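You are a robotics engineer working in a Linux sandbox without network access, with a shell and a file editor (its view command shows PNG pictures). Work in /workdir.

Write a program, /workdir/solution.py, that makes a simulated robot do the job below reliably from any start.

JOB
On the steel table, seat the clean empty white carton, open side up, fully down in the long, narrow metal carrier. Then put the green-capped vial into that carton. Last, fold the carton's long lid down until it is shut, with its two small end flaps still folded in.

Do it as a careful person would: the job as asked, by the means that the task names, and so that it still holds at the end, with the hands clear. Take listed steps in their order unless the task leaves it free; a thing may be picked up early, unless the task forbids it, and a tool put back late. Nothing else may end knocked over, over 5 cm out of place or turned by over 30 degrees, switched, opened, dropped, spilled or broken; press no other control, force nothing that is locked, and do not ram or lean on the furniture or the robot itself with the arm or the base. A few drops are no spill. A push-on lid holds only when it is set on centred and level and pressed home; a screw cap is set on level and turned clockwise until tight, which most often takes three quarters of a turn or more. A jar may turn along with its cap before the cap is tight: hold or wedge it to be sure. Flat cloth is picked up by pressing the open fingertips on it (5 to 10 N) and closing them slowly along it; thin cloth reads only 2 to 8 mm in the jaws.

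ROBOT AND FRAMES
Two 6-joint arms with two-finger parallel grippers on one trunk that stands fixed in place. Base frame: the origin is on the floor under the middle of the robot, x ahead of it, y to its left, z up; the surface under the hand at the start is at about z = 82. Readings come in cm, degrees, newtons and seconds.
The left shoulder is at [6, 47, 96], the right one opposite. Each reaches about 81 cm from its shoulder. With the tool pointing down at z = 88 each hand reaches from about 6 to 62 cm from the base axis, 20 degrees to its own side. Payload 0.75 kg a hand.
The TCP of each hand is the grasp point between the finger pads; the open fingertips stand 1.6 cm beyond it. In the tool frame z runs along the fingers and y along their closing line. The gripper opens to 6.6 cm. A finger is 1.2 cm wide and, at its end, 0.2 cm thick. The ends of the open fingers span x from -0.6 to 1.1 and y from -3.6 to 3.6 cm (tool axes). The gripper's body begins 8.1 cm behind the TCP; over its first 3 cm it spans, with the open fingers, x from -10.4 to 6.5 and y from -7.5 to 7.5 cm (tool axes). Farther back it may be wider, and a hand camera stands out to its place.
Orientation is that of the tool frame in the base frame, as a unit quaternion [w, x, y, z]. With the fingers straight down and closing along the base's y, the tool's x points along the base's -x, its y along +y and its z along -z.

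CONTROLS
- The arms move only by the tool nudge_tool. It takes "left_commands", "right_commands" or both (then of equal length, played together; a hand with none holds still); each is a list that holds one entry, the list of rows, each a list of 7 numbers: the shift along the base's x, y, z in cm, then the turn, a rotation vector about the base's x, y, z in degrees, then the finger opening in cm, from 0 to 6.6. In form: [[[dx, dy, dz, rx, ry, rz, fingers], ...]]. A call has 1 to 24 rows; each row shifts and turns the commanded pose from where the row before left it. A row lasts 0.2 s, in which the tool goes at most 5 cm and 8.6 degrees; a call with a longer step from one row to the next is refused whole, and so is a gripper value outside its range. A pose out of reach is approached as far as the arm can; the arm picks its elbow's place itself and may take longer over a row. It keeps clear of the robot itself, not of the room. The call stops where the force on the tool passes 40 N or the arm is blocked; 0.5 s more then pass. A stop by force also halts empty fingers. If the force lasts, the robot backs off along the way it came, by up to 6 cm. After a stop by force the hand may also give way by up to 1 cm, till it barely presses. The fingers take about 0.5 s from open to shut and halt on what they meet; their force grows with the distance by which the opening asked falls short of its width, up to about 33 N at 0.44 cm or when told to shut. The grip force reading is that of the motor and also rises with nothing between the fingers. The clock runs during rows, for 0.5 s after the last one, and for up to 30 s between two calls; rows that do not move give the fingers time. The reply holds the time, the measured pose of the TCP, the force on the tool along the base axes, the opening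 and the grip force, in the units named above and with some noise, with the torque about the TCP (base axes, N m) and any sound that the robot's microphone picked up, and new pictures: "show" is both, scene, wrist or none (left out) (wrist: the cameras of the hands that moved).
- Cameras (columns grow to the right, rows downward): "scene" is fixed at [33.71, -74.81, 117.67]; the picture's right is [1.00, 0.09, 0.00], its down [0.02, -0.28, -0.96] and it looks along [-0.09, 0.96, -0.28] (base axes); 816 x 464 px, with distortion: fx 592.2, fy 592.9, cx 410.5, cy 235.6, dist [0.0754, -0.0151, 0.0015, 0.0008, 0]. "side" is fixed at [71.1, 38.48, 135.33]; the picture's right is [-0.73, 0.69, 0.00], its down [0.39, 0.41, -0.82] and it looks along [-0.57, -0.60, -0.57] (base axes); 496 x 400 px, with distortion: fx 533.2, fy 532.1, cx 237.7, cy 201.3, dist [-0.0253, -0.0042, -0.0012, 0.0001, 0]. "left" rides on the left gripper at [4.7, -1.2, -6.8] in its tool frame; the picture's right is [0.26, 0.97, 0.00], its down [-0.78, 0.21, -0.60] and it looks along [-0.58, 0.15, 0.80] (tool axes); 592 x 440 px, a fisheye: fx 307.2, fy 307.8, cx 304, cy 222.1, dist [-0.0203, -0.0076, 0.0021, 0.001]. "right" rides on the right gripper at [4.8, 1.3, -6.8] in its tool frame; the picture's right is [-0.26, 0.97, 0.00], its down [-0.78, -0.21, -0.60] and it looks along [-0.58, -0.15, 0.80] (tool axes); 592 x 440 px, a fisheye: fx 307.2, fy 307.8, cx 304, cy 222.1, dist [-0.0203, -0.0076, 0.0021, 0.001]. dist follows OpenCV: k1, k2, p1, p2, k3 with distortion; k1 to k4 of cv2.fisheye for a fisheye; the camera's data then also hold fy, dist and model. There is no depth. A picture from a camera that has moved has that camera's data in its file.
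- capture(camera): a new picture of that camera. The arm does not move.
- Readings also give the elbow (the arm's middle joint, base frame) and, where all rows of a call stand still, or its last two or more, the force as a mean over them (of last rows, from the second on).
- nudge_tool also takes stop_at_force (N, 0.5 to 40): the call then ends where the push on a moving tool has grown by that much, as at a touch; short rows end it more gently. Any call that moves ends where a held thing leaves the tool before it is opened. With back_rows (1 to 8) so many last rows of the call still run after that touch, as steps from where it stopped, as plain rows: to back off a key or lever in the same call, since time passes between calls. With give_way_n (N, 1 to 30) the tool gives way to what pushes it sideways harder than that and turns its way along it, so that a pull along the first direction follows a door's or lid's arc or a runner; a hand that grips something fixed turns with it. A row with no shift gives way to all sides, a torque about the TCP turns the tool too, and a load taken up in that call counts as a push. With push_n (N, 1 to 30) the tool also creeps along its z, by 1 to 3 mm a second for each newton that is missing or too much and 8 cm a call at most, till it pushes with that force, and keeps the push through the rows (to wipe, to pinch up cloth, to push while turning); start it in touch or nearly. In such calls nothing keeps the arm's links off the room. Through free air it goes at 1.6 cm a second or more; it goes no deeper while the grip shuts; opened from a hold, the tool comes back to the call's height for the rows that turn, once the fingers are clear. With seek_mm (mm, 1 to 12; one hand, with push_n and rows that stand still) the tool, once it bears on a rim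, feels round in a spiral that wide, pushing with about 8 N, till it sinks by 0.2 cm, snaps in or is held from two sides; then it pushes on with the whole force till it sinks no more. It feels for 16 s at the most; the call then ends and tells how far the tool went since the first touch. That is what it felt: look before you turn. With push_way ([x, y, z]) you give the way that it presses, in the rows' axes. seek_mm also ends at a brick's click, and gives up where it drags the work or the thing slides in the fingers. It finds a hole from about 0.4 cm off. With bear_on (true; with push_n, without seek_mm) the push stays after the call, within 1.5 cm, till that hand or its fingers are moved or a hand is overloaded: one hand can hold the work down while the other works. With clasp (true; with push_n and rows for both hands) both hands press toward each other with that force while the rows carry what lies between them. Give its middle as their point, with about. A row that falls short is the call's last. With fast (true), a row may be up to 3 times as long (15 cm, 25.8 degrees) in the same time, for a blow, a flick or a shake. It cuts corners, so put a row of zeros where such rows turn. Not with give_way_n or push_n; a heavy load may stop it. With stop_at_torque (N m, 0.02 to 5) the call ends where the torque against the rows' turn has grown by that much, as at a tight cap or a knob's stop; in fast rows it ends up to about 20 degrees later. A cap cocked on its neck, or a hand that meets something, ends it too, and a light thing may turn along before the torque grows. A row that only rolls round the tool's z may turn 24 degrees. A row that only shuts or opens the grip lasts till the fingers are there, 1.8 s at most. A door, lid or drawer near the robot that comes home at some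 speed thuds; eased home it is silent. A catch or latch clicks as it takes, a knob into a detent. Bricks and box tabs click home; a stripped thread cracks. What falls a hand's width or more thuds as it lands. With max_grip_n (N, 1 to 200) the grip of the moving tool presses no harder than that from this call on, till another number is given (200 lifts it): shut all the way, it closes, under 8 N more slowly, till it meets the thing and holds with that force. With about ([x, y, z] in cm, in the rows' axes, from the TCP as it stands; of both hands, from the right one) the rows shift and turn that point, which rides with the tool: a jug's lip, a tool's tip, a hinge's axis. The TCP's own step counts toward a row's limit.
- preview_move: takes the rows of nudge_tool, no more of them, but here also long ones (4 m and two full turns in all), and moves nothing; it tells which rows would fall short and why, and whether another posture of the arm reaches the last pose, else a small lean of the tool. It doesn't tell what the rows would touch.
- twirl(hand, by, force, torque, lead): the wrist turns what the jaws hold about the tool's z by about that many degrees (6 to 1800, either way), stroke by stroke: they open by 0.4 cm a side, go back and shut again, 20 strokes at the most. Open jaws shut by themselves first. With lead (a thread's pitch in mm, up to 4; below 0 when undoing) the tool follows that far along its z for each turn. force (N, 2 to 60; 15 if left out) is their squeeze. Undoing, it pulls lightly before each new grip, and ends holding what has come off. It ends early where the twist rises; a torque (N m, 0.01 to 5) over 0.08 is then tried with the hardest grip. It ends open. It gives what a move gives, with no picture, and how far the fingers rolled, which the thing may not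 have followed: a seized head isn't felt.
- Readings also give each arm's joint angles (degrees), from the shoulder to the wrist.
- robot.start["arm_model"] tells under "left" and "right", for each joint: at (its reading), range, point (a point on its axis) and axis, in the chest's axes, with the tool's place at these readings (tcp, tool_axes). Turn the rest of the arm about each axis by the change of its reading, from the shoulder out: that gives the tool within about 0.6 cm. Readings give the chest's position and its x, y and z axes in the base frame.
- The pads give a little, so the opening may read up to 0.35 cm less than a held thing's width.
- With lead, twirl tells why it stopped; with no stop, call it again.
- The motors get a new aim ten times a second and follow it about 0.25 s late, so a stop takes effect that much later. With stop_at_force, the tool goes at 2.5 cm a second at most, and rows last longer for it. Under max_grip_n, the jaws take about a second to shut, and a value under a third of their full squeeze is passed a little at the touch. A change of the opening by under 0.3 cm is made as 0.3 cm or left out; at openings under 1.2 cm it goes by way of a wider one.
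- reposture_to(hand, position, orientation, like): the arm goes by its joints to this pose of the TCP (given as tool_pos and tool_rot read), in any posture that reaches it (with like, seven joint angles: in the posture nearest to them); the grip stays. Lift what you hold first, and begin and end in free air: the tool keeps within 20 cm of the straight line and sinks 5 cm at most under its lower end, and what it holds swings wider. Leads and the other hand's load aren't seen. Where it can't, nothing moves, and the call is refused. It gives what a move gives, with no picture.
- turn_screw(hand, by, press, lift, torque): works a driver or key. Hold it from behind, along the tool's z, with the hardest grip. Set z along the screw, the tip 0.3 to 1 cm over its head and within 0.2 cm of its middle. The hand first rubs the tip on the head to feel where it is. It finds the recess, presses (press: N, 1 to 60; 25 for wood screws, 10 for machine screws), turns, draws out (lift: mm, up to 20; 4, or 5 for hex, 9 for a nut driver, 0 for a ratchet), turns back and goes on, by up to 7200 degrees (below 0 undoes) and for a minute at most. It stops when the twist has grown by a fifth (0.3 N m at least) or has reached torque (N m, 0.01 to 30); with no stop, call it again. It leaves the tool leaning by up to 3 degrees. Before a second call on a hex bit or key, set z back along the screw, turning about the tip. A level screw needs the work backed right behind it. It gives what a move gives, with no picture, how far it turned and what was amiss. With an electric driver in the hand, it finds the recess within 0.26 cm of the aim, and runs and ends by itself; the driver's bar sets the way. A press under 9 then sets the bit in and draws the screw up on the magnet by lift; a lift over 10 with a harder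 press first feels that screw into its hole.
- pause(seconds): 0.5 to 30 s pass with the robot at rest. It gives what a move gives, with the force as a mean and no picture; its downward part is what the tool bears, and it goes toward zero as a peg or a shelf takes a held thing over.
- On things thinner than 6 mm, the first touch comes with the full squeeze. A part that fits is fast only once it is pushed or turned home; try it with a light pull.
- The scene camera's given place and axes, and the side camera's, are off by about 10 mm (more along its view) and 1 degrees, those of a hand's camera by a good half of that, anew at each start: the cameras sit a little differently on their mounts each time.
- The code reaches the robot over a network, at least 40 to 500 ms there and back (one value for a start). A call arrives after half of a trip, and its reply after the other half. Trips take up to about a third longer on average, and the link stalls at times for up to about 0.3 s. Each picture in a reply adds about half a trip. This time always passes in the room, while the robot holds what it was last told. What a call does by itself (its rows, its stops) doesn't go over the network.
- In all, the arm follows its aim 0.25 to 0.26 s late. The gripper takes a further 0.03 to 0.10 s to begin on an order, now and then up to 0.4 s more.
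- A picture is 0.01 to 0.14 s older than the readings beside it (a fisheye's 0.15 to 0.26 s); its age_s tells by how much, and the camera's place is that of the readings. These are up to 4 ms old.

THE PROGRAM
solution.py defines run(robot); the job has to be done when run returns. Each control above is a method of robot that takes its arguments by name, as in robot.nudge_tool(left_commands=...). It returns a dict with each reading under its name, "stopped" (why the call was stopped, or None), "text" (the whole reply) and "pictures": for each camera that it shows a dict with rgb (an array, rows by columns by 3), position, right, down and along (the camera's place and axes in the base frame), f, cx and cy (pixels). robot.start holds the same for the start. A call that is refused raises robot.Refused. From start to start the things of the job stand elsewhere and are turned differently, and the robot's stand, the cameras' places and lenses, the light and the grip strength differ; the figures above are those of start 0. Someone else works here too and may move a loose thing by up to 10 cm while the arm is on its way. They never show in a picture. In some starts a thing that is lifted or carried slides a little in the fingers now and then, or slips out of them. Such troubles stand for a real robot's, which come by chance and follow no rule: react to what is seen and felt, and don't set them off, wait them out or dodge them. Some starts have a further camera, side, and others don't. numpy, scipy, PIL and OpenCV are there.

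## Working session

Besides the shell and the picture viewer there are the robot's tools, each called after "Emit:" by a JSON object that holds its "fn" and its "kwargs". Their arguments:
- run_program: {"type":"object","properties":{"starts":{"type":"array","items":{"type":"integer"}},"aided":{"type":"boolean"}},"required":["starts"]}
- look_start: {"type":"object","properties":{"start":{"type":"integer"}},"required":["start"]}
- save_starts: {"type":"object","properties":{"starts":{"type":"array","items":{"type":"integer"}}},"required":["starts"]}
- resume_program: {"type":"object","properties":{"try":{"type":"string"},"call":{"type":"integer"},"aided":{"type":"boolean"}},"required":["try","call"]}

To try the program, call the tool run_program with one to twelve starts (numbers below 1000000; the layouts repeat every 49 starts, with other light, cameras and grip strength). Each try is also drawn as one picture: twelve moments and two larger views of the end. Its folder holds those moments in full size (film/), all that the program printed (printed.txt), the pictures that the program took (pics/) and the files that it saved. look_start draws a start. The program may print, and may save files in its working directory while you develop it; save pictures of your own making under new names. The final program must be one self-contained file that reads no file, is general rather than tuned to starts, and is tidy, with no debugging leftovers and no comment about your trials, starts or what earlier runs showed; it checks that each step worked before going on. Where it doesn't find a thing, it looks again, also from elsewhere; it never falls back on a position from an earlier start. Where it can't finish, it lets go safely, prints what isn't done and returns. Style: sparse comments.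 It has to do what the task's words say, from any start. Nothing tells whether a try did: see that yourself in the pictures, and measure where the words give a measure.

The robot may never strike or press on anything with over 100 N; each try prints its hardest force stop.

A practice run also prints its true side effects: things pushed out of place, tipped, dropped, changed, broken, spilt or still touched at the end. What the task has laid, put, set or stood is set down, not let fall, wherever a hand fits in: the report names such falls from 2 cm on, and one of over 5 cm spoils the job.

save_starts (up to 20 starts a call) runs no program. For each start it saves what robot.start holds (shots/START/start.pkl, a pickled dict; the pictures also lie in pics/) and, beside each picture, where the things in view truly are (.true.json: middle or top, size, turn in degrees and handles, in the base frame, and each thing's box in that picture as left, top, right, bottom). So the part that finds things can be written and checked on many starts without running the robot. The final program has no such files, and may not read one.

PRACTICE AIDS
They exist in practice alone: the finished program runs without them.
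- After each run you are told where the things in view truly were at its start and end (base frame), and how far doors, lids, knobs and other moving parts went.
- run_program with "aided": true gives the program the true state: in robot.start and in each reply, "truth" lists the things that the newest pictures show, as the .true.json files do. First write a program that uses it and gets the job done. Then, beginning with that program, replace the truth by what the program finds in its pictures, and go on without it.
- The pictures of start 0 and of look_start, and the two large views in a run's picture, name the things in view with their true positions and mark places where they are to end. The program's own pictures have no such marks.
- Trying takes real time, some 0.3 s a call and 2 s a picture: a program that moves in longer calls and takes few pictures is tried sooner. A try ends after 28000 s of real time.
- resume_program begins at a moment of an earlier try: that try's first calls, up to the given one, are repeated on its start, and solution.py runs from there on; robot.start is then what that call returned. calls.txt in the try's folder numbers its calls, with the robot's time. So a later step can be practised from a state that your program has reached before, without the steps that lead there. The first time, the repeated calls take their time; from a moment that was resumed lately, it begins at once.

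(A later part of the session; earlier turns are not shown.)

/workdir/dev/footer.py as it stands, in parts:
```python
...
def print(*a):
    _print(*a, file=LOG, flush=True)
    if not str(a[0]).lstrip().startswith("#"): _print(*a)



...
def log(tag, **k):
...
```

Emit:
{"fn": "run_program", "kwargs": {"starts": [1,2,7,8,12,18], "aided": true}}

```text
start 1: the program ran to its end; ended at 243 s after 160 calls; force stops 0; side effects: none; picture: runs/018_start1/film.png
truly, at the start (base frame, cm): empty carton middle [41.4, 12.5, 84.0], turned -24.0 degrees; carton carrier top [46.0, 1.4, 82.4], turned -89.0 degrees; green-capped vial middle [28.9, -13.8, 83.7], turned -90.0 degrees; empty carton top [41.4, 12.5, 82.2], turned -24.0 degrees; carton lid middle [44.2, 11.2, 87.6], turned to 130.3 degrees (shut 0.0, open 165.0); front dust flap middle [44.5, 22.0, 87.3], turned to 112.0 degrees (shut 0.0, open 150.0); rear dust flap middle [43.3, 16.6, 86.1], turned to -0.0 degrees (shut 0.0, open 150.0); carton lid middle [51.1, 19.5, 87.7], turned to 125.0 degrees (shut 0.0, open 165.0); flip-off cap middle [28.9, -13.8, 85.6], turned -90.0 degrees; packed vial middle [46.5, 23.0, 84.1], turned 153.0 degrees; packed vial middle [46.7, 21.3, 84.1], turned -75.0 degrees; front dust flap middle [39.6, 8.4, 86.1], turned to -0.0 degrees (shut 0.0, open 150.0); packed vial middle [48.6, 23.2, 84.1], turned 81.0 degrees; packed vial middle [48.8, 21.5, 84.1], turned -37.0 degrees; packed vial middle [50.8, 23.3, 84.1], turned 39.0 degrees; packed vial middle [50.9, 21.6, 84.1], turned 126.0 degrees
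truly, at the end (base frame, cm): empty carton middle [46.0, 1.4, 84.4], turned -90.0 degrees; carton carrier top [45.8, 1.3, 82.4], turned -90.0 degrees; green-capped vial middle [46.0, 1.6, 84.3], turned -108.0 degrees; empty carton top [46.0, 1.4, 82.6], turned -90.0 degrees; carton lid middle [46.0, 1.4, 86.6], turned to -0.0 degrees (shut 0.0, open 165.0); front dust flap middle [44.5, 22.0, 87.3], turned to 112.0 degrees (shut 0.0, open 150.0); sample box lid middle [50.7, 45.0, 86.8], turned to -0.0 degrees (shut 0.0, open 115.0); front dust flap middle [45.5, 56.1, 87.3], turned to 112.0 degrees (shut 0.0, open 150.0); packed vial middle [46.5, 23.0, 84.1], turned 153.0 degrees; lidded sample box middle [50.9, 45.0, 84.3], turned -94.0 degrees; packed vial middle [46.7, 21.3, 84.1], turned -75.0 degrees; packed vial middle [48.6, 23.2, 84.1], turned 81.0 degrees; carton lid middle [51.9, 53.2, 87.7], turned to 125.0 degrees (shut 0.0, open 165.0); reject tray middle [51.9, -38.5, 84.2], turned -93.0 degrees; packed vial middle [48.8, 21.5, 84.1], turned -37.0 degrees; capless vial middle [52.9, -39.8, 84.1], turned -40.0 degrees
truly, parts that move: carton lid turns from 0 (shut) to 165 (open) degrees: 130.3 at the start, 130.3 to 130.3 on the way, 130.3 at the end; front dust flap turns from 0 (shut) to 150 (open) degrees: 112 at the start, 112 to 112 on the way, 112 at the end; rear dust flap turns from 0 (shut) to 150 (open) degrees: -0 at the start, -0 to -0 on the way, -0 at the end; carton lid turns from 0 (shut) to 165 (open) degrees: 125 at the start, 125 to 125 on the way, 125 at the end; front dust flap turns from 0 (shut) to 150 (open) degrees: -0 at the start, -0 to -0 on the way, -0 at the end; carton lid turns from 0 (shut) to 165 (open) degrees: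 130.3 at the start, 130.3 to 130.6 on the way, 130.6 at the end; sample box lid turns from 0 (shut) to 115 (open) degrees: -0 at the start, -0 to -0 on the way, -0 at the end; front dust flap turns from 0 (shut) to 150 (open) degrees: 112 at the start, 112 to 112 on the way, 112 at the end
Trying again: a thing is no longer where it was
final rel [-0.1   0.2   0.35] lid -0.0 vial tilt 0

start 2: the program ran to its end; ended at 210 s after 136 calls; force stops 0; side effects: none; picture: runs/018_start2/film.png
truly, at the start (base frame, cm): empty carton middle [50.2, 14.9, 84.0], turned 16.0 degrees; carton carrier top [39.7, -4.3, 82.4], turned 167.0 degrees; green-capped vial middle [39.4, -18.8, 83.7], turned -90.0 degrees; empty carton top [50.2, 14.9, 82.2], turned 16.0 degrees; carton lid middle [53.2, 15.8, 87.6], turned to 130.3 degrees (shut 0.0, open 165.0); carton carrier middle [39.7, -4.3, 83.8], turned 167.0 degrees; flip-off cap middle [39.4, -18.8, 85.6], turned -90.0 degrees; rear dust flap middle [49.0, 19.2, 86.1], turned to -0.0 degrees (shut 0.0, open 150.0); front dust flap middle [51.5, 10.6, 86.1], turned to -0.0 degrees (shut 0.0, open 150.0); front dust flap middle [55.0, 17.0, 87.3], turned to 112.0 degrees (shut 0.0, open 150.0); tool drawer middle [33.7, -16.8, 70.0], slid to 0.0 (shut 0.0, open 30.0); packed vial middle [57.0, 18.0, 84.1], turned 153.0 degrees; packed vial middle [57.2, 16.3, 84.1], turned -75.0 degrees; carton lid middle [61.6, 14.5, 87.7], turned to 125.0 degrees (shut 0.0, open 165.0); packed vial middle [59.1, 18.2, 84.1], turned 81.0 degrees; packed vial middle [59.3, 16.5, 84.1], turned -37.0 degrees
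truly, at the end (base frame, cm): empty carton middle [39.6, -3.9, 84.4], turned -13.0 degrees; carton carrier top [39.7, -4.1, 82.4], turned 167.0 degrees; green-capped vial middle [39.9, -3.9, 84.3], turned -131.0 degrees; empty carton top [39.6, -3.9, 82.6], turned -13.0 degrees; carton lid middle [39.6, -3.9, 86.6], turned to -0.0 degrees (shut 0.0, open 165.0); start button middle [50.7, -55.5, 88.2], slid to -0.0 (shut 0.0, open 0.4); front dust flap middle [56.0, 51.1, 87.3], turned to 112.0 degrees (shut 0.0, open 150.0); front dust flap middle [38.7, -8.3, 86.5], turned to -0.0 degrees (shut 0.0, open 150.0); stop button middle [50.7, -62.4, 88.2], slid to -0.0 (shut 0.0, open 0.4); sample box lid middle [61.2, 40.0, 86.8], turned to -0.0 degrees (shut 0.0, open 115.0); front dust flap middle [55.0, 17.0, 87.3], turned to 112.0 degrees (shut 0.0, open 150.0); power switch middle [58.7, -55.5, 88.8], turned to 90.0 degrees (shut 0.0, open 90.0); carton lid middle [62.4, 48.2, 87.7], turned to 125.0 degrees (shut 0.0, open 165.0); lidded sample box middle [61.4, 40.0, 84.3], turned -94.0 degrees; flip-off cap middle [39.9, -3.9, 86.2], turned -131.0 degrees; reject tray middle [62.4, -43.5, 84.2], turned -93.0 degrees
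truly, parts that move: carton lid turns from 0 (shut) to 165 (open) degrees: 130.3 at the start, 130.3 to 130.3 on the way, 130.3 at the end; rear dust flap turns from 0 (shut) to 150 (open) degrees: -0 at the start, -0 to -0 on the way, -0 at the end; front dust flap turns from 0 (shut) to 150 (open) degrees: -0 at the start, -0 to -0 on the way, -0 at the end; front dust flap turns from 0 (shut) to 150 (open) degrees: 112 at the start, 112 to 112 on the way, 112 at the end; tool drawer slides from 0 (shut) to 300 (open) mm: 0 at the start, 0 to 0 on the way, 0 at the end; carton lid turns from 0 (shut) to 165 (open) degrees: 125 at the start, 125 to 125 on the way, 125 at the end; front dust flap turns from 0 (shut) to 150 (open) degrees: 112 at the start, 112 to 112 on the way, 112 at the end; sample box lid turns from 0 (shut) to 115 (open) degrees: -0 at the start, -0 to -0 on the way, -0 at the end
final rel [ 0.14 -0.17  0.35] lid -0.0 vial tilt 0

start 7: the program ran to its end; ended at 271 s after 192 calls; force stops 0; side effects: none; picture: runs/018_start7/film.png
truly, at the start (base frame, cm): empty carton middle [34.5, 4.6, 84.0], turned -33.0 degrees; carton carrier top [53.0, 5.8, 82.4], turned 77.0 degrees; green-capped vial middle [34.1, -13.8, 83.7], turned -90.0 degrees; empty carton top [34.5, 4.6, 82.2], turned -33.0 degrees; carton lid middle [37.1, 2.9, 87.6], turned to 130.3 degrees (shut 0.0, open 165.0); rear dust flap middle [37.0, 8.3, 86.1], turned to -0.0 degrees (shut 0.0, open 150.0); flip-off cap middle [34.1, -13.8, 85.6], turned -90.0 degrees; front dust flap middle [32.1, 0.8, 86.1], turned to -0.0 degrees (shut 0.0, open 150.0); front dust flap middle [49.7, 22.0, 87.3], turned to 112.0 degrees (shut 0.0, open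 150.0); packed vial middle [51.9, 21.3, 84.1], turned -75.0 degrees; packed vial middle [51.7, 23.0, 84.1], turned 153.0 degrees; carton lid middle [56.3, 19.5, 87.7], turned to 125.0 degrees (shut 0.0, open 165.0); packed vial middle [54.0, 21.5, 84.1], turned -37.0 degrees; packed vial middle [53.8, 23.2, 84.1], turned 81.0 degrees; packed vial middle [56.2, 21.6, 84.1], turned 126.0 degrees; packed vial middle [56.0, 23.3, 84.1], turned 39.0 degrees
truly, at the end (base frame, cm): empty carton middle [53.3, 5.6, 84.4], turned 77.0 degrees; carton carrier top [53.2, 5.7, 82.4], turned 77.0 degrees; green-capped vial middle [52.1, 5.8, 84.3], turned -28.0 degrees; empty carton top [53.3, 5.6, 82.6], turned 77.0 degrees; carton lid middle [53.3, 5.6, 86.6], turned to -0.0 degrees (shut 0.0, open 165.0); front dust flap middle [49.7, 22.0, 87.3], turned to 112.0 degrees (shut 0.0, open 150.0); front dust flap middle [50.7, 56.1, 87.3], turned to 112.0 degrees (shut 0.0, open 150.0); sample box lid middle [55.9, 45.0, 86.8], turned to -0.0 degrees (shut 0.0, open 115.0); start button middle [55.7, -50.5, 88.2], slid to -0.0 (shut 0.0, open 0.4); packed vial middle [51.7, 23.0, 84.1], turned 153.0 degrees; packed vial middle [51.9, 21.3, 84.1], turned -75.0 degrees; lidded sample box middle [56.1, 45.0, 84.3], turned -94.0 degrees; packed vial middle [53.8, 23.2, 84.1], turned 81.0 degrees; reject tray middle [57.1, -38.5, 84.2], turned -93.0 degrees; carton lid middle [57.1, 53.2, 87.7], turned to 125.0 degrees (shut 0.0, open 165.0); capless vial middle [58.1, -39.8, 84.1], turned -40.0 degrees
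truly, parts that move: carton lid turns from 0 (shut) to 165 (open) degrees: 130.3 at the start, 130.3 to 130.3 on the way, 130.3 at the end; rear dust flap turns from 0 (shut) to 150 (open) degrees: -0 at the start, -0 to -0 on the way, -0 at the end; front dust flap turns from 0 (shut) to 150 (open) degrees: -0 at the start, -0 to -0 on the way, -0 at the end; front dust flap turns from 0 (shut) to 150 (open) degrees: 112 at the start, 112 to 112 on the way, 112 at the end; carton lid turns from 0 (shut) to 165 (open) degrees: 125 at the start, 125 to 125 on the way, 125 at the end; sample box lid turns from 0 (shut) to 115 (open) degrees: -0 at the start, -0 to -0 on the way, -0 at the end; front dust flap turns from 0 (shut) to 150 (open) degrees: 112 at the start, 112 to 112 on the way, 112 at the end; carton lid turns from 0 (shut) to 165 (open) degrees: 125 at the start, 125 to 125 on the way, 125 at the end
final rel [-0.07 -0.12  0.35] lid -0.0 vial tilt 0

start 8: the program ran to its end; ended at 226 s after 169 calls; force stops 0; side effects: none; picture: runs/018_start8/film.png
truly, at the start (base frame, cm): empty carton middle [49.9, 3.8, 84.0], turned 24.0 degrees; carton carrier top [47.4, -18.4, 82.4], turned -19.0 degrees; green-capped vial middle [39.8, -18.8, 83.7], turned -90.0 degrees; empty carton top [49.9, 3.8, 82.2], turned 24.0 degrees; carton lid middle [52.7, 5.1, 87.6], turned to 130.3 degrees (shut 0.0, open 165.0); flip-off cap middle [39.8, -18.8, 85.6], turned -90.0 degrees; carton carrier middle [47.4, -18.4, 83.8], turned -19.0 degrees; front dust flap middle [51.8, -0.3, 86.1], turned to -0.0 degrees (shut 0.0, open 150.0); rear dust flap middle [48.1, 7.9, 86.1], turned to -0.0 degrees (shut 0.0, open 150.0); tool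 drawer middle [33.7, -16.8, 70.0], slid to 0.0 (shut 0.0, open 30.0); front dust flap middle [55.4, 17.0, 87.3], turned to 112.0 degrees (shut 0.0, open 150.0); transparent box middle [63.3, -18.0, 84.7], turned -88.0 degrees; packed vial middle [57.6, 16.3, 84.1], turned -75.0 degrees; packed vial middle [57.4, 18.0, 84.1], turned 153.0 degrees; carton lid middle [62.0, 14.5, 87.7], turned to 125.0 degrees (shut 0.0, open 165.0); packed vial middle [59.7, 16.5, 84.1], turned -37.0 degrees
truly, at the end (base frame, cm): empty carton middle [47.3, -18.2, 84.4], turned -19.0 degrees; carton carrier top [47.4, -18.5, 82.4], turned -19.0 degrees; green-capped vial middle [47.4, -18.3, 84.3], turned -156.0 degrees; empty carton top [47.3, -18.2, 82.6], turned -19.0 degrees; carton lid middle [47.3, -18.2, 86.6], turned to -0.0 degrees (shut 0.0, open 165.0); front dust flap middle [45.9, -22.5, 86.5], turned to -0.0 degrees (shut 0.0, open 150.0); start button middle [50.7, -55.5, 88.2], slid to -0.0 (shut 0.0, open 0.4); flip-off cap middle [47.4, -18.3, 86.2], turned -156.0 degrees; carton carrier middle [47.4, -18.5, 83.8], turned -19.0 degrees; rear dust flap middle [48.8, -14.0, 86.5], turned to -0.0 degrees (shut 0.0, open 150.0); sample box lid middle [61.6, 40.0, 86.8], turned to -0.0 degrees (shut 0.0, open 115.0); carton drawer middle [33.7, 26.4, 70.0], slid to 0.0 (shut 0.0, open 30.0); front dust flap middle [55.4, 17.0, 87.3], turned to 112.0 degrees (shut 0.0, open 150.0); power switch middle [58.7, -55.5, 88.8], turned to 90.0 degrees (shut 0.0, open 90.0); carton lid middle [62.7, 48.2, 87.7], turned to 125.0 degrees (shut 0.0, open 165.0); lidded sample box middle [61.8, 40.0, 84.3], turned -94.0 degrees
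truly, parts that move: carton lid turns from 0 (shut) to 165 (open) degrees: 130.3 at the start, 130.3 to 130.3 on the way, 130.3 at the end; front dust flap turns from 0 (shut) to 150 (open) degrees: -0 at the start, -0 to -0 on the way, -0 at the end; rear dust flap turns from 0 (shut) to 150 (open) degrees: -0 at the start, -0 to -0 on the way, -0 at the end; tool drawer slides from 0 (shut) to 300 (open) mm: 0 at the start, 0 to 0 on the way, 0 at the end; front dust flap turns from 0 (shut) to 150 (open) degrees: 112 at the start, 112 to 112 on the way, 112 at the end; carton lid turns from 0 (shut) to 165 (open) degrees: 125 at the start, 125 to 125 on the way, 125 at the end; sample box lid turns from 0 (shut) to 115 (open) degrees: -0 at the start, -0 to -0 on the way, -0 at the end; carton drawer slides from 0 (shut) to 300 (open) mm: 0 at the start, 0 to 0 on the way, 0 at the end
final rel [-0.19  0.25  0.35] lid -0.0 vial tilt 0

start 12: the program ran to its end; ended at 224 s after 138 calls; force stops 0; side effects: none; picture: runs/018_start12/film.png
truly, at the start (base frame, cm): empty carton middle [31.2, 2.8, 84.0], turned -104.0 degrees; carton carrier top [48.9, -11.3, 82.4], turned -17.0 degrees; green-capped vial middle [38.4, -23.8, 83.7], turned -90.0 degrees; empty carton top [31.2, 2.8, 82.2], turned -104.0 degrees; carton lid middle [30.4, -0.2, 87.6], turned to 130.3 degrees (shut 0.0, open 165.0); flip-off cap middle [38.4, -23.8, 85.6], turned -90.0 degrees; rear dust flap middle [35.6, 1.6, 86.1], turned to -0.0 degrees (shut 0.0, open 150.0); front dust flap middle [26.8, 3.8, 86.1], turned to -0.0 degrees (shut 0.0, open 150.0); carton carrier middle [48.9, -11.3, 83.8], turned -17.0 degrees; front dust flap middle [54.0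, 12.0, 87.3], turned to 112.0 degrees (shut 0.0, open 150.0); packed vial middle [56.2, 11.3, 84.1], turned -75.0 degrees; packed vial middle [56.0, 13.0, 84.1], turned 153.0 degrees; carton lid middle [60.6, 9.5, 87.7], turned to 125.0 degrees (shut 0.0, open 165.0); packed vial middle [58.1, 13.2, 84.1], turned 81.0 degrees; packed vial middle [58.3, 11.5, 84.1], turned -37.0 degrees; transparent box middle [61.9, -23.0, 84.7], turned -88.0 degrees
truly, at the end (base frame, cm): empty carton middle [49.1, -11.2, 84.4], turned -16.0 degrees; carton carrier top [48.9, -11.3, 82.4], turned -17.0 degrees; green-capped vial middle [49.5, -11.2, 84.3], turned -123.0 degrees; empty carton top [49.1, -11.2, 82.6], turned -16.0 degrees; carton lid middle [49.1, -11.2, 86.6], turned to -0.0 degrees (shut 0.0, open 165.0); front dust flap middle [55.0, 46.1, 87.3], turned to 112.0 degrees (shut 0.0, open 150.0); front dust flap middle [47.8, -15.5, 86.5], turned to -0.0 degrees (shut 0.0, open 150.0); kitchen scale tare button middle [37.4, 69.5, 87.9], slid to -0.0 (shut 0.0, open 0.2); sample box lid middle [60.2, 35.0, 86.8], turned to -0.0 degrees (shut 0.0, open 115.0); carton lid middle [61.4, 43.2, 87.7], turned to 125.0 degrees (shut 0.0, open 165.0); lidded sample box middle [60.4, 35.0, 84.3], turned -94.0 degrees; flip-off cap middle [49.5, -11.2, 86.2], turned -123.0 degrees; carton drawer middle [33.7, 21.4, 70.0], slid to 0.0 (shut 0.0, open 30.0); carton carrier middle [48.9, -11.3, 83.8], turned -17.0 degrees; tool drawer middle [33.7, -21.8, 70.0], slid to 0.0 (shut 0.0, open 30.0); oil-stained carton middle [61.4, 46.2, 84.0], turned -90.0 degrees
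truly, parts that move: carton lid turns from 0 (shut) to 165 (open) degrees: 130.3 at the start, 130.3 to 130.3 on the way, 130.3 at the end; rear dust flap turns from 0 (shut) to 150 (open) degrees: -0 at the start, -0 to -0 on the way, -0 at the end; front dust flap turns from 0 (shut) to 150 (open) degrees: -0 at the start, -0 to -0 on the way, -0 at the end; front dust flap turns from 0 (shut) to 150 (open) degrees: 112 at the start, 112 to 112 on the way, 112 at the end; carton lid turns from 0 (shut) to 165 (open) degrees: 125 at the start, 125 to 125 on the way, 125 at the end; front dust flap turns from 0 (shut) to 150 (open) degrees: 112 at the start, 112 to 112 on the way, 112 at the end; kitchen scale tare button slides from 0 (shut) to 2 (open) mm: -0 at the start, -0 to -0 on the way, -0 at the end; sample box lid turns from 0 (shut) to 115 (open) degrees: -0 at the start, -0 to -0 on the way, -0 at the end
final rel [0.16 0.15 0.35] lid -0.0 vial tilt 0

start 18: the program ran to its end; ended at 637 s after 461 calls; force stops 0; side effects: none; picture: runs/018_start18/film.png
truly, at the start (base frame, cm): empty carton middle [53.2, 13.7, 84.0], turned 4.0 degrees; carton carrier top [48.0, -5.3, 82.4], turned -104.0 degrees; green-capped vial middle [43.2, -18.8, 83.7], turned -90.0 degrees; empty carton top [53.2, 13.7, 82.2], turned 4.0 degrees; carton lid middle [56.3, 13.9, 87.6], turned to 130.3 degrees (shut 0.0, open 165.0); rear dust flap middle [52.9, 18.2, 86.1], turned to -0.0 degrees (shut 0.0, open 150.0); front dust flap middle [53.6, 9.2, 86.1], turned to -0.0 degrees (shut 0.0, open 150.0); flip-off cap middle [43.2, -18.8, 85.6], turned -90.0 degrees; front dust flap middle [58.8, 17.0, 87.3], turned to 112.0 degrees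 (shut 0.0, open 150.0); carton carrier middle [48.0, -5.3, 83.8], turned -104.0 degrees; packed vial middle [60.8, 18.0, 84.1], turned 153.0 degrees; packed vial middle [61.0, 16.3, 84.1], turned -75.0 degrees; carton drawer middle [38.7, 26.4, 70.0], slid to 0.0 (shut 0.0, open 30.0); packed vial middle [62.9, 18.2, 84.1], turned 81.0 degrees; packed vial middle [63.1, 16.5, 84.1], turned -37.0 degrees; carton lid middle [65.4, 14.5, 87.7], turned to 125.0 degrees (shut 0.0, open 165.0)
truly, at the end (base frame, cm): empty carton middle [48.6, -4.9, 84.4], turned -105.0 degrees; carton carrier top [48.7, -4.8, 82.4], turned -104.0 degrees; green-capped vial middle [43.2, -18.8, 83.7], turned -90.0 degrees; empty carton top [48.6, -4.9, 82.6], turned -105.0 degrees; carton lid middle [47.7, -8.3, 87.5], turned to 150.6 degrees (shut 0.0, open 165.0); flip-off cap middle [43.2, -18.8, 85.6], turned -90.0 degrees; start button middle [55.7, -55.5, 88.2], slid to -0.0 (shut 0.0, open 0.4); front dust flap middle [59.8, 51.1, 87.3], turned to 112.0 degrees (shut 0.0, open 150.0); carton drawer middle [38.7, 26.4, 70.0], slid to 0.0 (shut 0.0, open 30.0); stop button middle [55.7, -62.4, 88.2], slid to -0.0 (shut 0.0, open 0.4); front dust flap middle [58.8, 17.0, 87.3], turned to 112.0 degrees (shut 0.0, open 150.0); sample box lid middle [65.0, 40.0, 86.8], turned to -0.0 degrees (shut 0.0, open 115.0); front dust flap middle [44.2, -3.8, 86.5], turned to -0.0 degrees (shut 0.0, open 150.0); power switch middle [63.7, -55.5, 88.8], turned to 90.0 degrees (shut 0.0, open 90.0); kitchen scale tare button middle [42.4, 74.5, 87.9], slid to -0.0 (shut 0.0, open 0.2); sample drawer middle [38.7, -59.9, 70.0], slid to 0.0 (shut 0.0, open 30.0)
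truly, parts that move: carton lid turns from 0 (shut) to 165 (open) degrees: 130.3 at the start, 130.3 to 130.3 on the way, 130.3 at the end; rear dust flap turns from 0 (shut) to 150 (open) degrees: -0 at the start, -0 to -0 on the way, -0 at the end; front dust flap turns from 0 (shut) to 150 (open) degrees: -0 at the start, -0 to -0 on the way, -0 at the end; front dust flap turns from 0 (shut) to 150 (open) degrees: 112 at the start, 112 to 112 on the way, 112 at the end; carton drawer slides from 0 (shut) to 300 (open) mm: 0 at the start, 0 to 0 on the way, 0 at the end; carton lid turns from 0 (shut) to 165 (open) degrees: 125 at the start, 125 to 125 on the way, 125 at the end; carton lid turns from 0 (shut) to 165 (open) degrees: 130.3 at the start, 130.3 to 150.6 on the way, 150.6 at the end; front dust flap turns from 0 (shut) to 150 (open) degrees: 112 at the start, 112 to 112 on the way, 112 at the end
Trying again: a thing is no longer where it was
Trying again: a thing is no longer where it was
Trying again: a thing is no longer where it was
Trying again: a thing is no longer where it was
Trying again: a thing is no longer where it was
Trying again: a thing is no longer where it was
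Trying again: a thing is no longer where it was
final rel [ 0.12 -0.07  0.35] lid 150.6 vial tilt 0
```

```bash
cd /workdir; cat > dev/lg.sh <<'E'
#!/bin/bash
# lg.sh run [from] [to]
sed -e 's/ \+/ /g; s/\[ /[/g; s/ \]/]/g' /workdir/runs/$1/log.txt | grep -v lids | sed -n "${2:-1},${3:-200}p" | python3 -c "
import sys,re
last=None
for l in sys.stdin:
    a,_,b=l.rstrip().partition(' || ')
    parts=re.split(r' (?=K\[|V\[|lid)',b) if b else []
    new=[p for p in parts if last is None or p not in last]
    if b: last=parts
    print(a+(' || '+' '.join(new) if new else ''))
"
E
chmod +x dev/lg.sh; dev/lg.sh 018_start18 1 50; dev/lg.sh 018_start1
```

```text
#8 STEP seat_carton
#13 recognise K [47.7 -5.2 81.4] y-106 t3.6 score=0.7 || C[53.2 13.7 82.] y4 t0 K[48. -5.3] V[43.2 -18.8 83.7] t0 lid130.3
#21 recognise C [53.8 14.2 81.4] y1 t4.0 score=0.78
#21 leg left c11.3 t15 direct=False
#27 recognise C [53.4 13.2 82.] y1 t0.6 score=0.8
#30 refine C [53.2 13.1 81.9] y0 t0.3 score=0.84
#35 held gap 0.03 score=0.72 slip=[0.21 0.1 1.02] || C[53.1 13.7 84.8] y4 t1
#38 held gap 0.03 score=0.76 slip=[0.26 0.13 1.68] || C[45.5 6.7 87.9] y-17 t1
#44 STEP seat_carton
#52 recognise K [47.7 -6. 82.4] y-106 t1.5 score=0.73 || C[45.7 6.5 82.] y-16 t0 lid130.4
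#57 recognise C [46.5 6.3 82.2] y-19 t0.7 score=0.83
#57 leg right c4.1 t35 direct=True
#62 recognise K [47.8 -6.2 81.] y-105 t0.8 score=0.71
#65 refine K [48. -5.6 82.2] y-105 t0.7 score=0.75 || C[45.7 6.5 82.] y-17 t0 lid131.8
#71 recognise C [46.9 7.8 82.1] y-21 t0.4 score=0.4 || C[45.6 6.6 82.] y-17 t0 lid134.0
Trying again: a thing is no longer where it was
#71 STEP seat_carton
#76 recognise K [48. -5.7 82.4] y-106 t1.5 score=0.65
#81 recognise C [46. 6.3 82.8] y-20 t2.8 score=0.85
#81 leg right c4.3 t35 direct=True
#86 recognise K [48.2 -6.3 81.3] y-105 t2.8 score=0.71
#89 refine K [47.9 -5.6 82.2] y-105 t0.6 score=0.75 || C[45.5 6.6 82.] y-18 t0 lid135.8
#95 recognise C [46.4 6.3 83.5] y-22 t2.0 score=0.78 || lid136.6
#98 refine C [46.2 6.4 81.7] y-21 t0.9 score=0.73
#104 held gap 0.03 score=0.72 slip=[-0.28 0.14 1.13] || C[45.5 6.6 84.6] y-19 t1 lid137.2
#108 held gap 0.03 score=0.75 slip=[-0.01 -0.01 0.12] || C[43.2 -7.5 87.2] y-103 t1
#108 refine K [48.1 -5.8 82.1] y-106 t0.2 score=0.66
#114 inserted gap 0.03 err=[-0.09 -0.05 0.29] || C[48. -5.1 82.4] y-103 t0 rel[-0.24 0.15 0.35] 0 K[47.8 -5.3] lid137.4
#116 held gap 0.03 score=0.62 slip=[-0.07 0.02 1.1]
#125 recognise K [47.3 -6.1 81.6] y-106 t4.0 score=0.78 || C[47.8 -5.2 82.4] y-103 t0 rel[-0.1 -0.02 0.35] 0
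#125 recognise C [48.4 -5.8 83.8] y-103 t10.5 score=0.57
Trying again: a thing is no longer where it was
#126 STEP seat_carton
#131 recognise K [48.3 -5.8 82.3] y-106 t1.6 score=0.65
#134 recognise K [48.9 -5.6 82.] y-105 t0.9 score=0.71
#134 recognise C [48.4 -5.4 83.2] y-104 t6.0 score=0.73
#134 leg left c5.6 t45 direct=True
#142 recognise K [46.8 -7.8 82.4] y-108 t3.1 score=0.67
#148 recognise K [47.4 -7.3 82.8] y-105 t4.1 score=0.69
#148 recognise C [46.5 -7.6 82.5] y-106 t1.7 score=0.72
#151 refine C [47.1 -6.5 82.5] y-106 t2.0 score=0.68
#158 held gap 0.03 score=0.71 slip=[-0.21 -0.16 0.43] || C[47.6 -5.3 84.9] y-103 t3 rel[0.14 -0.17 2.85] 0 K[47.8 -5.2] lid137.5
#161 held gap 0.03 score=0.79 slip=[-0.22 -0.13 0.63] || C[42.6 -8.3 87.] y-104 t4 K[47.7 -5.2] lid137.6
#161 refine K [47.4 -6.7 82.3] y-105 t2.0 score=0.71
#168 inserted gap 0.03 err=[0.01 0.05 0.32] || C[47.9 -5.4 82.6] y-101 t1 rel[0.07 0.12 0.55] 2 K[47.8 -5.3] lid137.7
#170 held gap 0.03 score=0.66 slip=[-0.26 -0.55 1.22] || C[48. -5.4 82.6] y-101 t1 rel[0.05 0.22 0.55] 2
#180 recognise K [47.2 -7.6 82.7] y-108 t2.7 score=0.71 || C[48. -5.4 82.4] y-101 t0 rel[0.05 0.22 0.35] 2 lid137.9
#180 recognise C [46.9 -7.4 82.6] y-105 t4.1 score=0.68
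#180 seat error=inf rel=[-0.23 0.1 0.59]
#180 STEP seat_carton
#8 STEP seat_carton
#13 recognise K [46. 0.7 81.9] y-92 t1.0 score=0.68 || C[41.4 12.5 82.] y-24 t0 K[46. 1.4] V[28.9 -13.8 83.7] t0 lid130.3
#18 recognise C [41. 12.5 82.5] y-26 t1.3 score=0.88
#18 leg left c5.3 t25 direct=True
#23 recognise K [45.8 0.8 82.] y-92 t0.7 score=0.64
#26 refine K [45.8 1.2 81.9] y-92 t0.6 score=0.72
#32 recognise C [41.6 12.1 81.9] y-26 t0.6 score=0.82
#35 refine C [41.4 12.2 81.9] y-26 t0.0 score=0.78
#42 held gap 0.04 score=0.69 slip=[-0.06 0.14 0.9] || C[41.5 12.5 85.] y-24 t0 lid130.4
#46 held gap 0.04 score=0.73 slip=[-0.06 0.16 0.7] || C[41.8 -2. 90.2] y-90 t1 lid130.5
#46 refine K [45.9 1. 81.9] y-92 t0.5 score=0.79
#52 inserted gap 0.04 err=[-0.01 0.04 -0.] || C[46. 1.4 82.4] y-90 t0 rel[-0.1 0.3 0.45] 0 K[45.7 1.3] lid130.6
#54 held gap 0.04 score=0.62 slip=[-0.25 0.11 1.63] || C[46. 1.4 82.4] y-90 t0 rel[-0.1 0.2 0.35] 0 K[45.8 1.3]
#61 recognise K [45.8 0.7 82.4] y-91 t4.4 score=0.68
#61 recognise C [45. 0.5 82.2] y-92 t4.1 score=0.85
#61 seat error=inf rel=[0.07 -0.09 0.15]
#61 STEP seat_carton
#64 recognise K [44.7 0.2 81.8] y-93 t2.2 score=0.74
#67 recognise K [45.2 0.7 82.3] y-92 t1.5 score=0.67
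#67 recognise C [44.9 0.5 82.1] y-92 t3.6 score=0.85
#67 STEP load_vial
#75 vial cap=[29.59 -13.93 85.47]
#75 leg left c2.6 t30 direct=True
#83 recognise K [45.1 1. 82.2] y-92 t2.8 score=0.76
#83 recognise C [45.8 1.5 82.6] y-92 t0.9 score=0.78
#89 vial cap=[28.64 -13.88 85.47]
#92 vial cap=[28.66 -13.93 85.62]
#99 heldvial gap 1.41 cap=[2.51 0.07 0.68] || V[28.9 -13.8 86.3] t0
#102 heldvial gap 1.41 cap=[0.84 0.08 3.37] || V[46. 1.7 92.1] t1
#102 refine C [45.9 1.5 82.6] y-92 t1.2 score=0.82
#107 lowered gap 1.41 err=[-0.01 0.09 0.27] || V[46.1 1.5 85.] t1
#113 recognise K [45.5 1.3 82.] y-92 t0.0 score=0.82 || V[46. 1.5 84.3] t0
#113 recognise C [45.8 1.5 82.6] y-92 t0.9 score=0.79
#113 vial cap=[45.72 1.68 86.36]
#113 STEP fold_lid
#121 recognise K [45.9 2.5 82.5] y-88 t3.5 score=0.69
#121 recognise C [46.6 3.2 83.3] y-87 t5.9 score=0.87
#124 refine C [46.6 2.8 83.6] y-88 t5.8 score=0.3
Trying again: a thing is no longer where it was
#124 STEP fold_lid
#132 recognise K [45.6 0.9 81.8] y-92 t2.6 score=0.72
#132 recognise C [45.1 0.6 82.4] y-92 t2.8 score=0.84
#135 refine C [45.5 1.1 83.] y-92 t2.7 score=0.85
#136 astride gap 6.57 err=[0.17 -0.06 0.25]
#145 squeezed middle=0.04 at=[0.09 -0.05 2.89] || C[46. 1.3 82.4] y-90 t0 rel[0. 0.2 0.35] 0 V[46. 1.6 84.3] t0 lid101.1
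 #151 ['heard: thud']
#156 recognise K [45.3 0.7 81.9] y-91 t1.9 score=0.71 || C[46. 1.4 82.4] y-90 t0 rel[-0.1 0.2 0.35] 0 lid-0.0
#156 recognise C [45.6 0.2 82.7] y-92 t1.7 score=0.81
#156 shut lid=0 error=0.34 rel=[0.28 -0.01 0.66]
final rel [-0.1 0.2 0.35] lid -0.0 vial tilt 0
```

```bash
cd /workdir; wc -l dev/p*.py dev/footer.py; cat dev/p1_geo.py dev/p2_arm.py
```

```text
  100 dev/p1_geo.py
  176 dev/p2_arm.py
  311 dev/p3_vis.py
  182 dev/p4_hand.py
  134 dev/p5_plan.py
  539 dev/p6_job.py
   91 dev/footer.py
 1533 total
from collections import namedtuple
from functools import cache, cached_property
from itertools import chain, product

import cv2
import numpy as np
from numpy.linalg import inv, norm
from scipy.spatial.transform import Rotation

TABLE = 82.0
UP = np.array([0.0, 0.0, 1.0])
DOWN = np.diag([-1.0, 1.0, -1.0])
TIP = 1.6
OPEN = 6.6


class Trouble(Exception):
    pass


# ---------------------------------------------------------------- geometry

def rot(vector):
    return cv2.Rodrigues(np.radians(np.asarray(vector, float)))[0]


def rotvec(R):
    return Rotation.from_matrix(R).as_rotvec(degrees=True)


def rx(a):
    return rot([a, 0, 0])


def ry(a):
    return rot([0, a, 0])


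def rz(a):
    return rot([0, 0, a])


def pose(R=np.eye(3), p=(0, 0, 0)):
    T = np.eye(4)
    T[:3, :3], T[:3, 3] = R, p
    return T


def shifted(T, by):
    return pose(T[:3, :3], T[:3, 3] + by)


def raised(T, by):
    return shifted(T, by * UP)


def apply(T, points):
    return np.asarray(points) @ T[:3, :3].T + T[:3, 3]


def unit(v):
    return np.asarray(v, float) / (norm(v) + 1e-12)


def cross(a, b):
    return np.array([a[1] * b[2] - a[2] * b[1], a[2] * b[0] - a[0] * b[2], a[0] * b[1] - a[1] * b[0]])


def angle_about(axis, u, v):
    return np.degrees(np.arctan2(cross(u, v) @ axis, u @ v - (u @ axis) * (v @ axis)))


def wrap(a, period=360):
    return (a + period / 2) % period - period / 2


def yaw_of(T):
    return np.degrees(np.arctan2(T[1, 0] - T[0, 1], T[0, 0] + T[1, 1]))


def tilt_of(T):
    return np.degrees(np.arccos(np.clip(T[2, 2], -1, 1)))


def levelling(T):
    """The least turn that brings T's z axis upright."""
    return rot(unit(cross(T[:3, 2], UP)) * tilt_of(T))


def on_table(x, y, yaw=0.0):
    return pose(rz(yaw), [x, y, TABLE])


def apart(A, B):
    return norm(A[:3, 3] - B[:3, 3]), norm(rotvec(A[:3, :3] @ B[:3, :3].T))


def between(A, B, t):
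    turn = rotvec(B[:3, :3] @ A[:3, :3].T)
    return pose(rot(turn * t) @ A[:3, :3], A[:3, 3] + t * (B[:3, 3] - A[:3, 3]))
from p1_geo import *


# ---------------------------------------------------------------- arms

JOINTS = [0, 1, 3, 4, 5, 6]
FRICTION = np.array([0.16, 1.1, 0.5, 0.18, 0.28, 0.22])
SAG_BASE = np.array([0, 0.26, -0.12, 0, 0, 0])
SAG_PER_CM = np.array([0, 0.034, 0.0085, 0, 0.04, 0])


class Chain:
    """Kinematics of one arm."""

    def __init__(self, start, side):
        model = start["arm_model"][side]
        self.at = np.array(model["at"])[JOINTS]
        self.limits = np.array(model["range"])[JOINTS]
        self.axes = np.array([unit(model["axis"][j]) for j in JOINTS])
        self.points = np.array(model["point"])[JOINTS] + start["chest position"]
        axes = Rotation.from_matrix(np.array(model["tool_axes"]).T).as_matrix()
        self.tool = pose(axes, np.add(model["tcp"], start["chest position"]))
        self.shoulder = self.points[1]
        self.wrist = apply(inv(self.tool), self.points[4])

    def links(self, q):
        T, frames = np.eye(4), []
        for axis, point, turn in zip(self.axes, self.points, q - self.at):
            R = rot(axis * turn)
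            T = T @ pose(R, point - R @ point)
            frames.append(T)
        return frames

    def forward(self, q):
        return self.links(q)[-1] @ self.tool

    def sag(self, q):
        frames = self.links(q)
        weight = apply(frames[-1] @ self.tool, [0, 0, -14])
        levers = [cross(F[:3, :3] @ a, weight - apply(F, p))[2] for F, a, p in zip(frames, self.axes, self.points)]
        return SAG_BASE + SAG_PER_CM * levers

    def solve(self, goal, margin=4):
        a = self.axes
        upper, fore = self.points[2] - self.shoulder, self.points[4] - self.points[2]
        w = apply(goal, self.wrist) - self.shoulder
        c = (w @ w - upper @ upper - fore @ fore) / (2 * norm(upper) * norm(fore))
        if not -0.9 < c < 0.985:
            return None
        d0 = angle_about(a[0], upper + fore, w)
        d2 = np.degrees(np.arccos(c)) - angle_about(a[2], upper, fore)
        R0, R2 = rot(a[0] * d0), rot(a[2] * d2)
        d1 = angle_about(a[1], upper + R2 @ fore, R0.T @ w)
        M = (R0 @ rot(a[1] * d1) @ R2).T @ goal[:3, :3] @ self.tool[:3, :3].T
        d3 = angle_about(a[3], a[5], M @ a[5])
        R3 = rot(a[3] * d3)
        d4 = angle_about(a[4], a[5], R3.T @ M @ a[5])
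        d5 = angle_about(a[5], a[4], (R3 @ rot(a[4] * d4)).T @ M @ a[4])
        q = wrap(self.at + [d0, d1, d2, d3, d4, d5])
        return q if np.all((q > self.limits[:, 0] + margin) & (q < self.limits[:, 1] - margin)) else None


class Arm:
    """Moves one hand. Poses are the readings, corrected by what its camera has shown of the table."""

    def __init__(self, robot, side):
        self.robot, self.side = robot, side
        self.chain = Chain(robot.start, side)
        self.skew, self.offset = np.eye(3), np.zeros(3)
        self.way, self.trim = np.zeros(6), np.zeros(6)
        self.opening = OPEN
        self.take(robot.start)
        self.aim, self.target = self.reading, self.q
        picture = robot.start["pictures"][side]
        self.mount = self.nominal = inv(self.reading) @ camera_pose(picture)

    def take(self, reply):
        w, x, y, z = reply[self.side + "_tool_rot"]
        self.reading = pose(Rotation.from_quat([x, y, z, w]).as_matrix(), reply[self.side + "_tool_pos"])
        q = self.chain.solve(self.reading, -20)
        self.q = np.array(reply[self.side + "_joint angles"])[JOINTS] if q is None else q
        self.gap = reply[self.side + "_opening"]
        self.reply = reply

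    def corrected(self, reading):
        return pose(self.skew @ reading[:3, :3], reading[:3, 3] + self.offset)

    @property
    def T(self):
        return self.corrected(self.reading)

    def solve(self, goal, margin=4):
        return self.chain.solve(pose(self.skew.T @ goal[:3, :3], goal[:3, 3] - self.offset), margin)

    def sync(self):
        """Makes the commanded pose known, which the rows are counted from."""
        self.aim = raised(self.reading, 1.5)
        x, y, z, w = Rotation.from_matrix(self.aim[:3, :3]).as_quat().tolist()
        self.take(self.robot.reposture_to(hand=self.side, position=self.aim[:3, 3].tolist(), orientation=[w, x, y, z]))
        self.target = self.q

    def send(self, aims, wait=0, **options):
        rows = []
        for aim in aims:
            shift, turn = aim[:3, 3] - self.aim[:3, 3], rotvec(aim[:3, :3] @ self.aim[:3, :3].T)
            n = 1 + int(max(norm(shift) / 4.9, norm(turn) / 8.5))
            rows += [[*(shift / n).tolist(), *(turn / n).tolist(), self.opening]] * n
            self.aim = aim
        rows += [[0, 0, 0, 0, 0, 0, self.opening]] * wait
        for i in range(0, len(rows), 24):
            self.take(self.robot.nudge_tool(**{self.side + "_commands": [rows[i:i + 24]]}, **options))
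            if self.reply["stopped"]:
                self.aim, self.target, self.way = self.reading, self.q, np.zeros(6)
                return False
        return True

    def lead(self):
        """The aim that leaves the joints at their target in spite of friction and weight."""
        return self.chain.forward(self.target + self.chain.sag(self.target) + self.way * FRICTION + self.trim)

    def follow(self, path, wait=0, **options):
        aims, turned_at = [], self.q
        for q in path:
            moves = np.abs(q - turned_at) > 0.08
            self.way = np.where(moves, np.sign(q - turned_at), self.way)
            turned_at = np.where(moves, q, turned_at)
            self.target = q
            aims.append(self.lead())
        return self.send(aims, wait, **options)

    def line(self, goals, step):
        path, last = [], self.corrected(self.chain.forward(self.target))
        for goal in goals:
            far, turn = apart(last, goal)
            n = 1 + int(max(far / step, turn / (2.5 * step)))
            path += [self.solve(between(last, goal, i / n), 1) for i in range(1, n + 1)]
            last = goal
        if any(q is None for q in path):
            raise Trouble("a place is out of reach")
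        return path

    def glide(self, *goals, step=1.0, wait=0, **options):
        return self.follow(self.line(goals, step), wait, **options)

    def swing(self, goal, wait=0):
        q = self.solve(goal, 1)
        if q is None:
            raise Trouble("a place is out of reach")
        far, turn = apart(self.T, goal)
        n = 1 + int(max(far / 3, turn / 7, np.abs(q - self.target).max() / 7))
        return self.follow([self.target + (q - self.target) * i / n for i in range(1, n + 1)], wait)

    def settle(self, goal, within=0.1, tries=4):
        q = self.solve(goal, 0)
        for _ in range(tries):
            far, turn = apart(self.T, goal)
            if q is None or (far < within and turn < 0.8):
                break
            error = q - self.q
            effect = np.abs(error) * np.radians([55, 55, 40, 20, 20, 8])
            acts = effect > min(0.4 * within, effect.max() / 2)
            onward = np.sign(error) == self.way
            missed = self.target - self.q
            self.trim += acts * np.where(onward, 0.8, 0.4) * np.clip(missed, -0.6, 0.6)
            self.way = np.where(acts, np.sign(error), self.way)
            self.target = np.where(acts, q, self.target)
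            self.send([self.lead()], 1)

    def jaws(self, opening, **options):
        self.opening = float(opening)
        self.send([], 3, **options)


def camera_pose(picture):
    axes = np.array([picture["right"], picture["down"], picture["along"]]).T
    return pose(Rotation.from_matrix(axes).as_matrix(), picture["position"])
```

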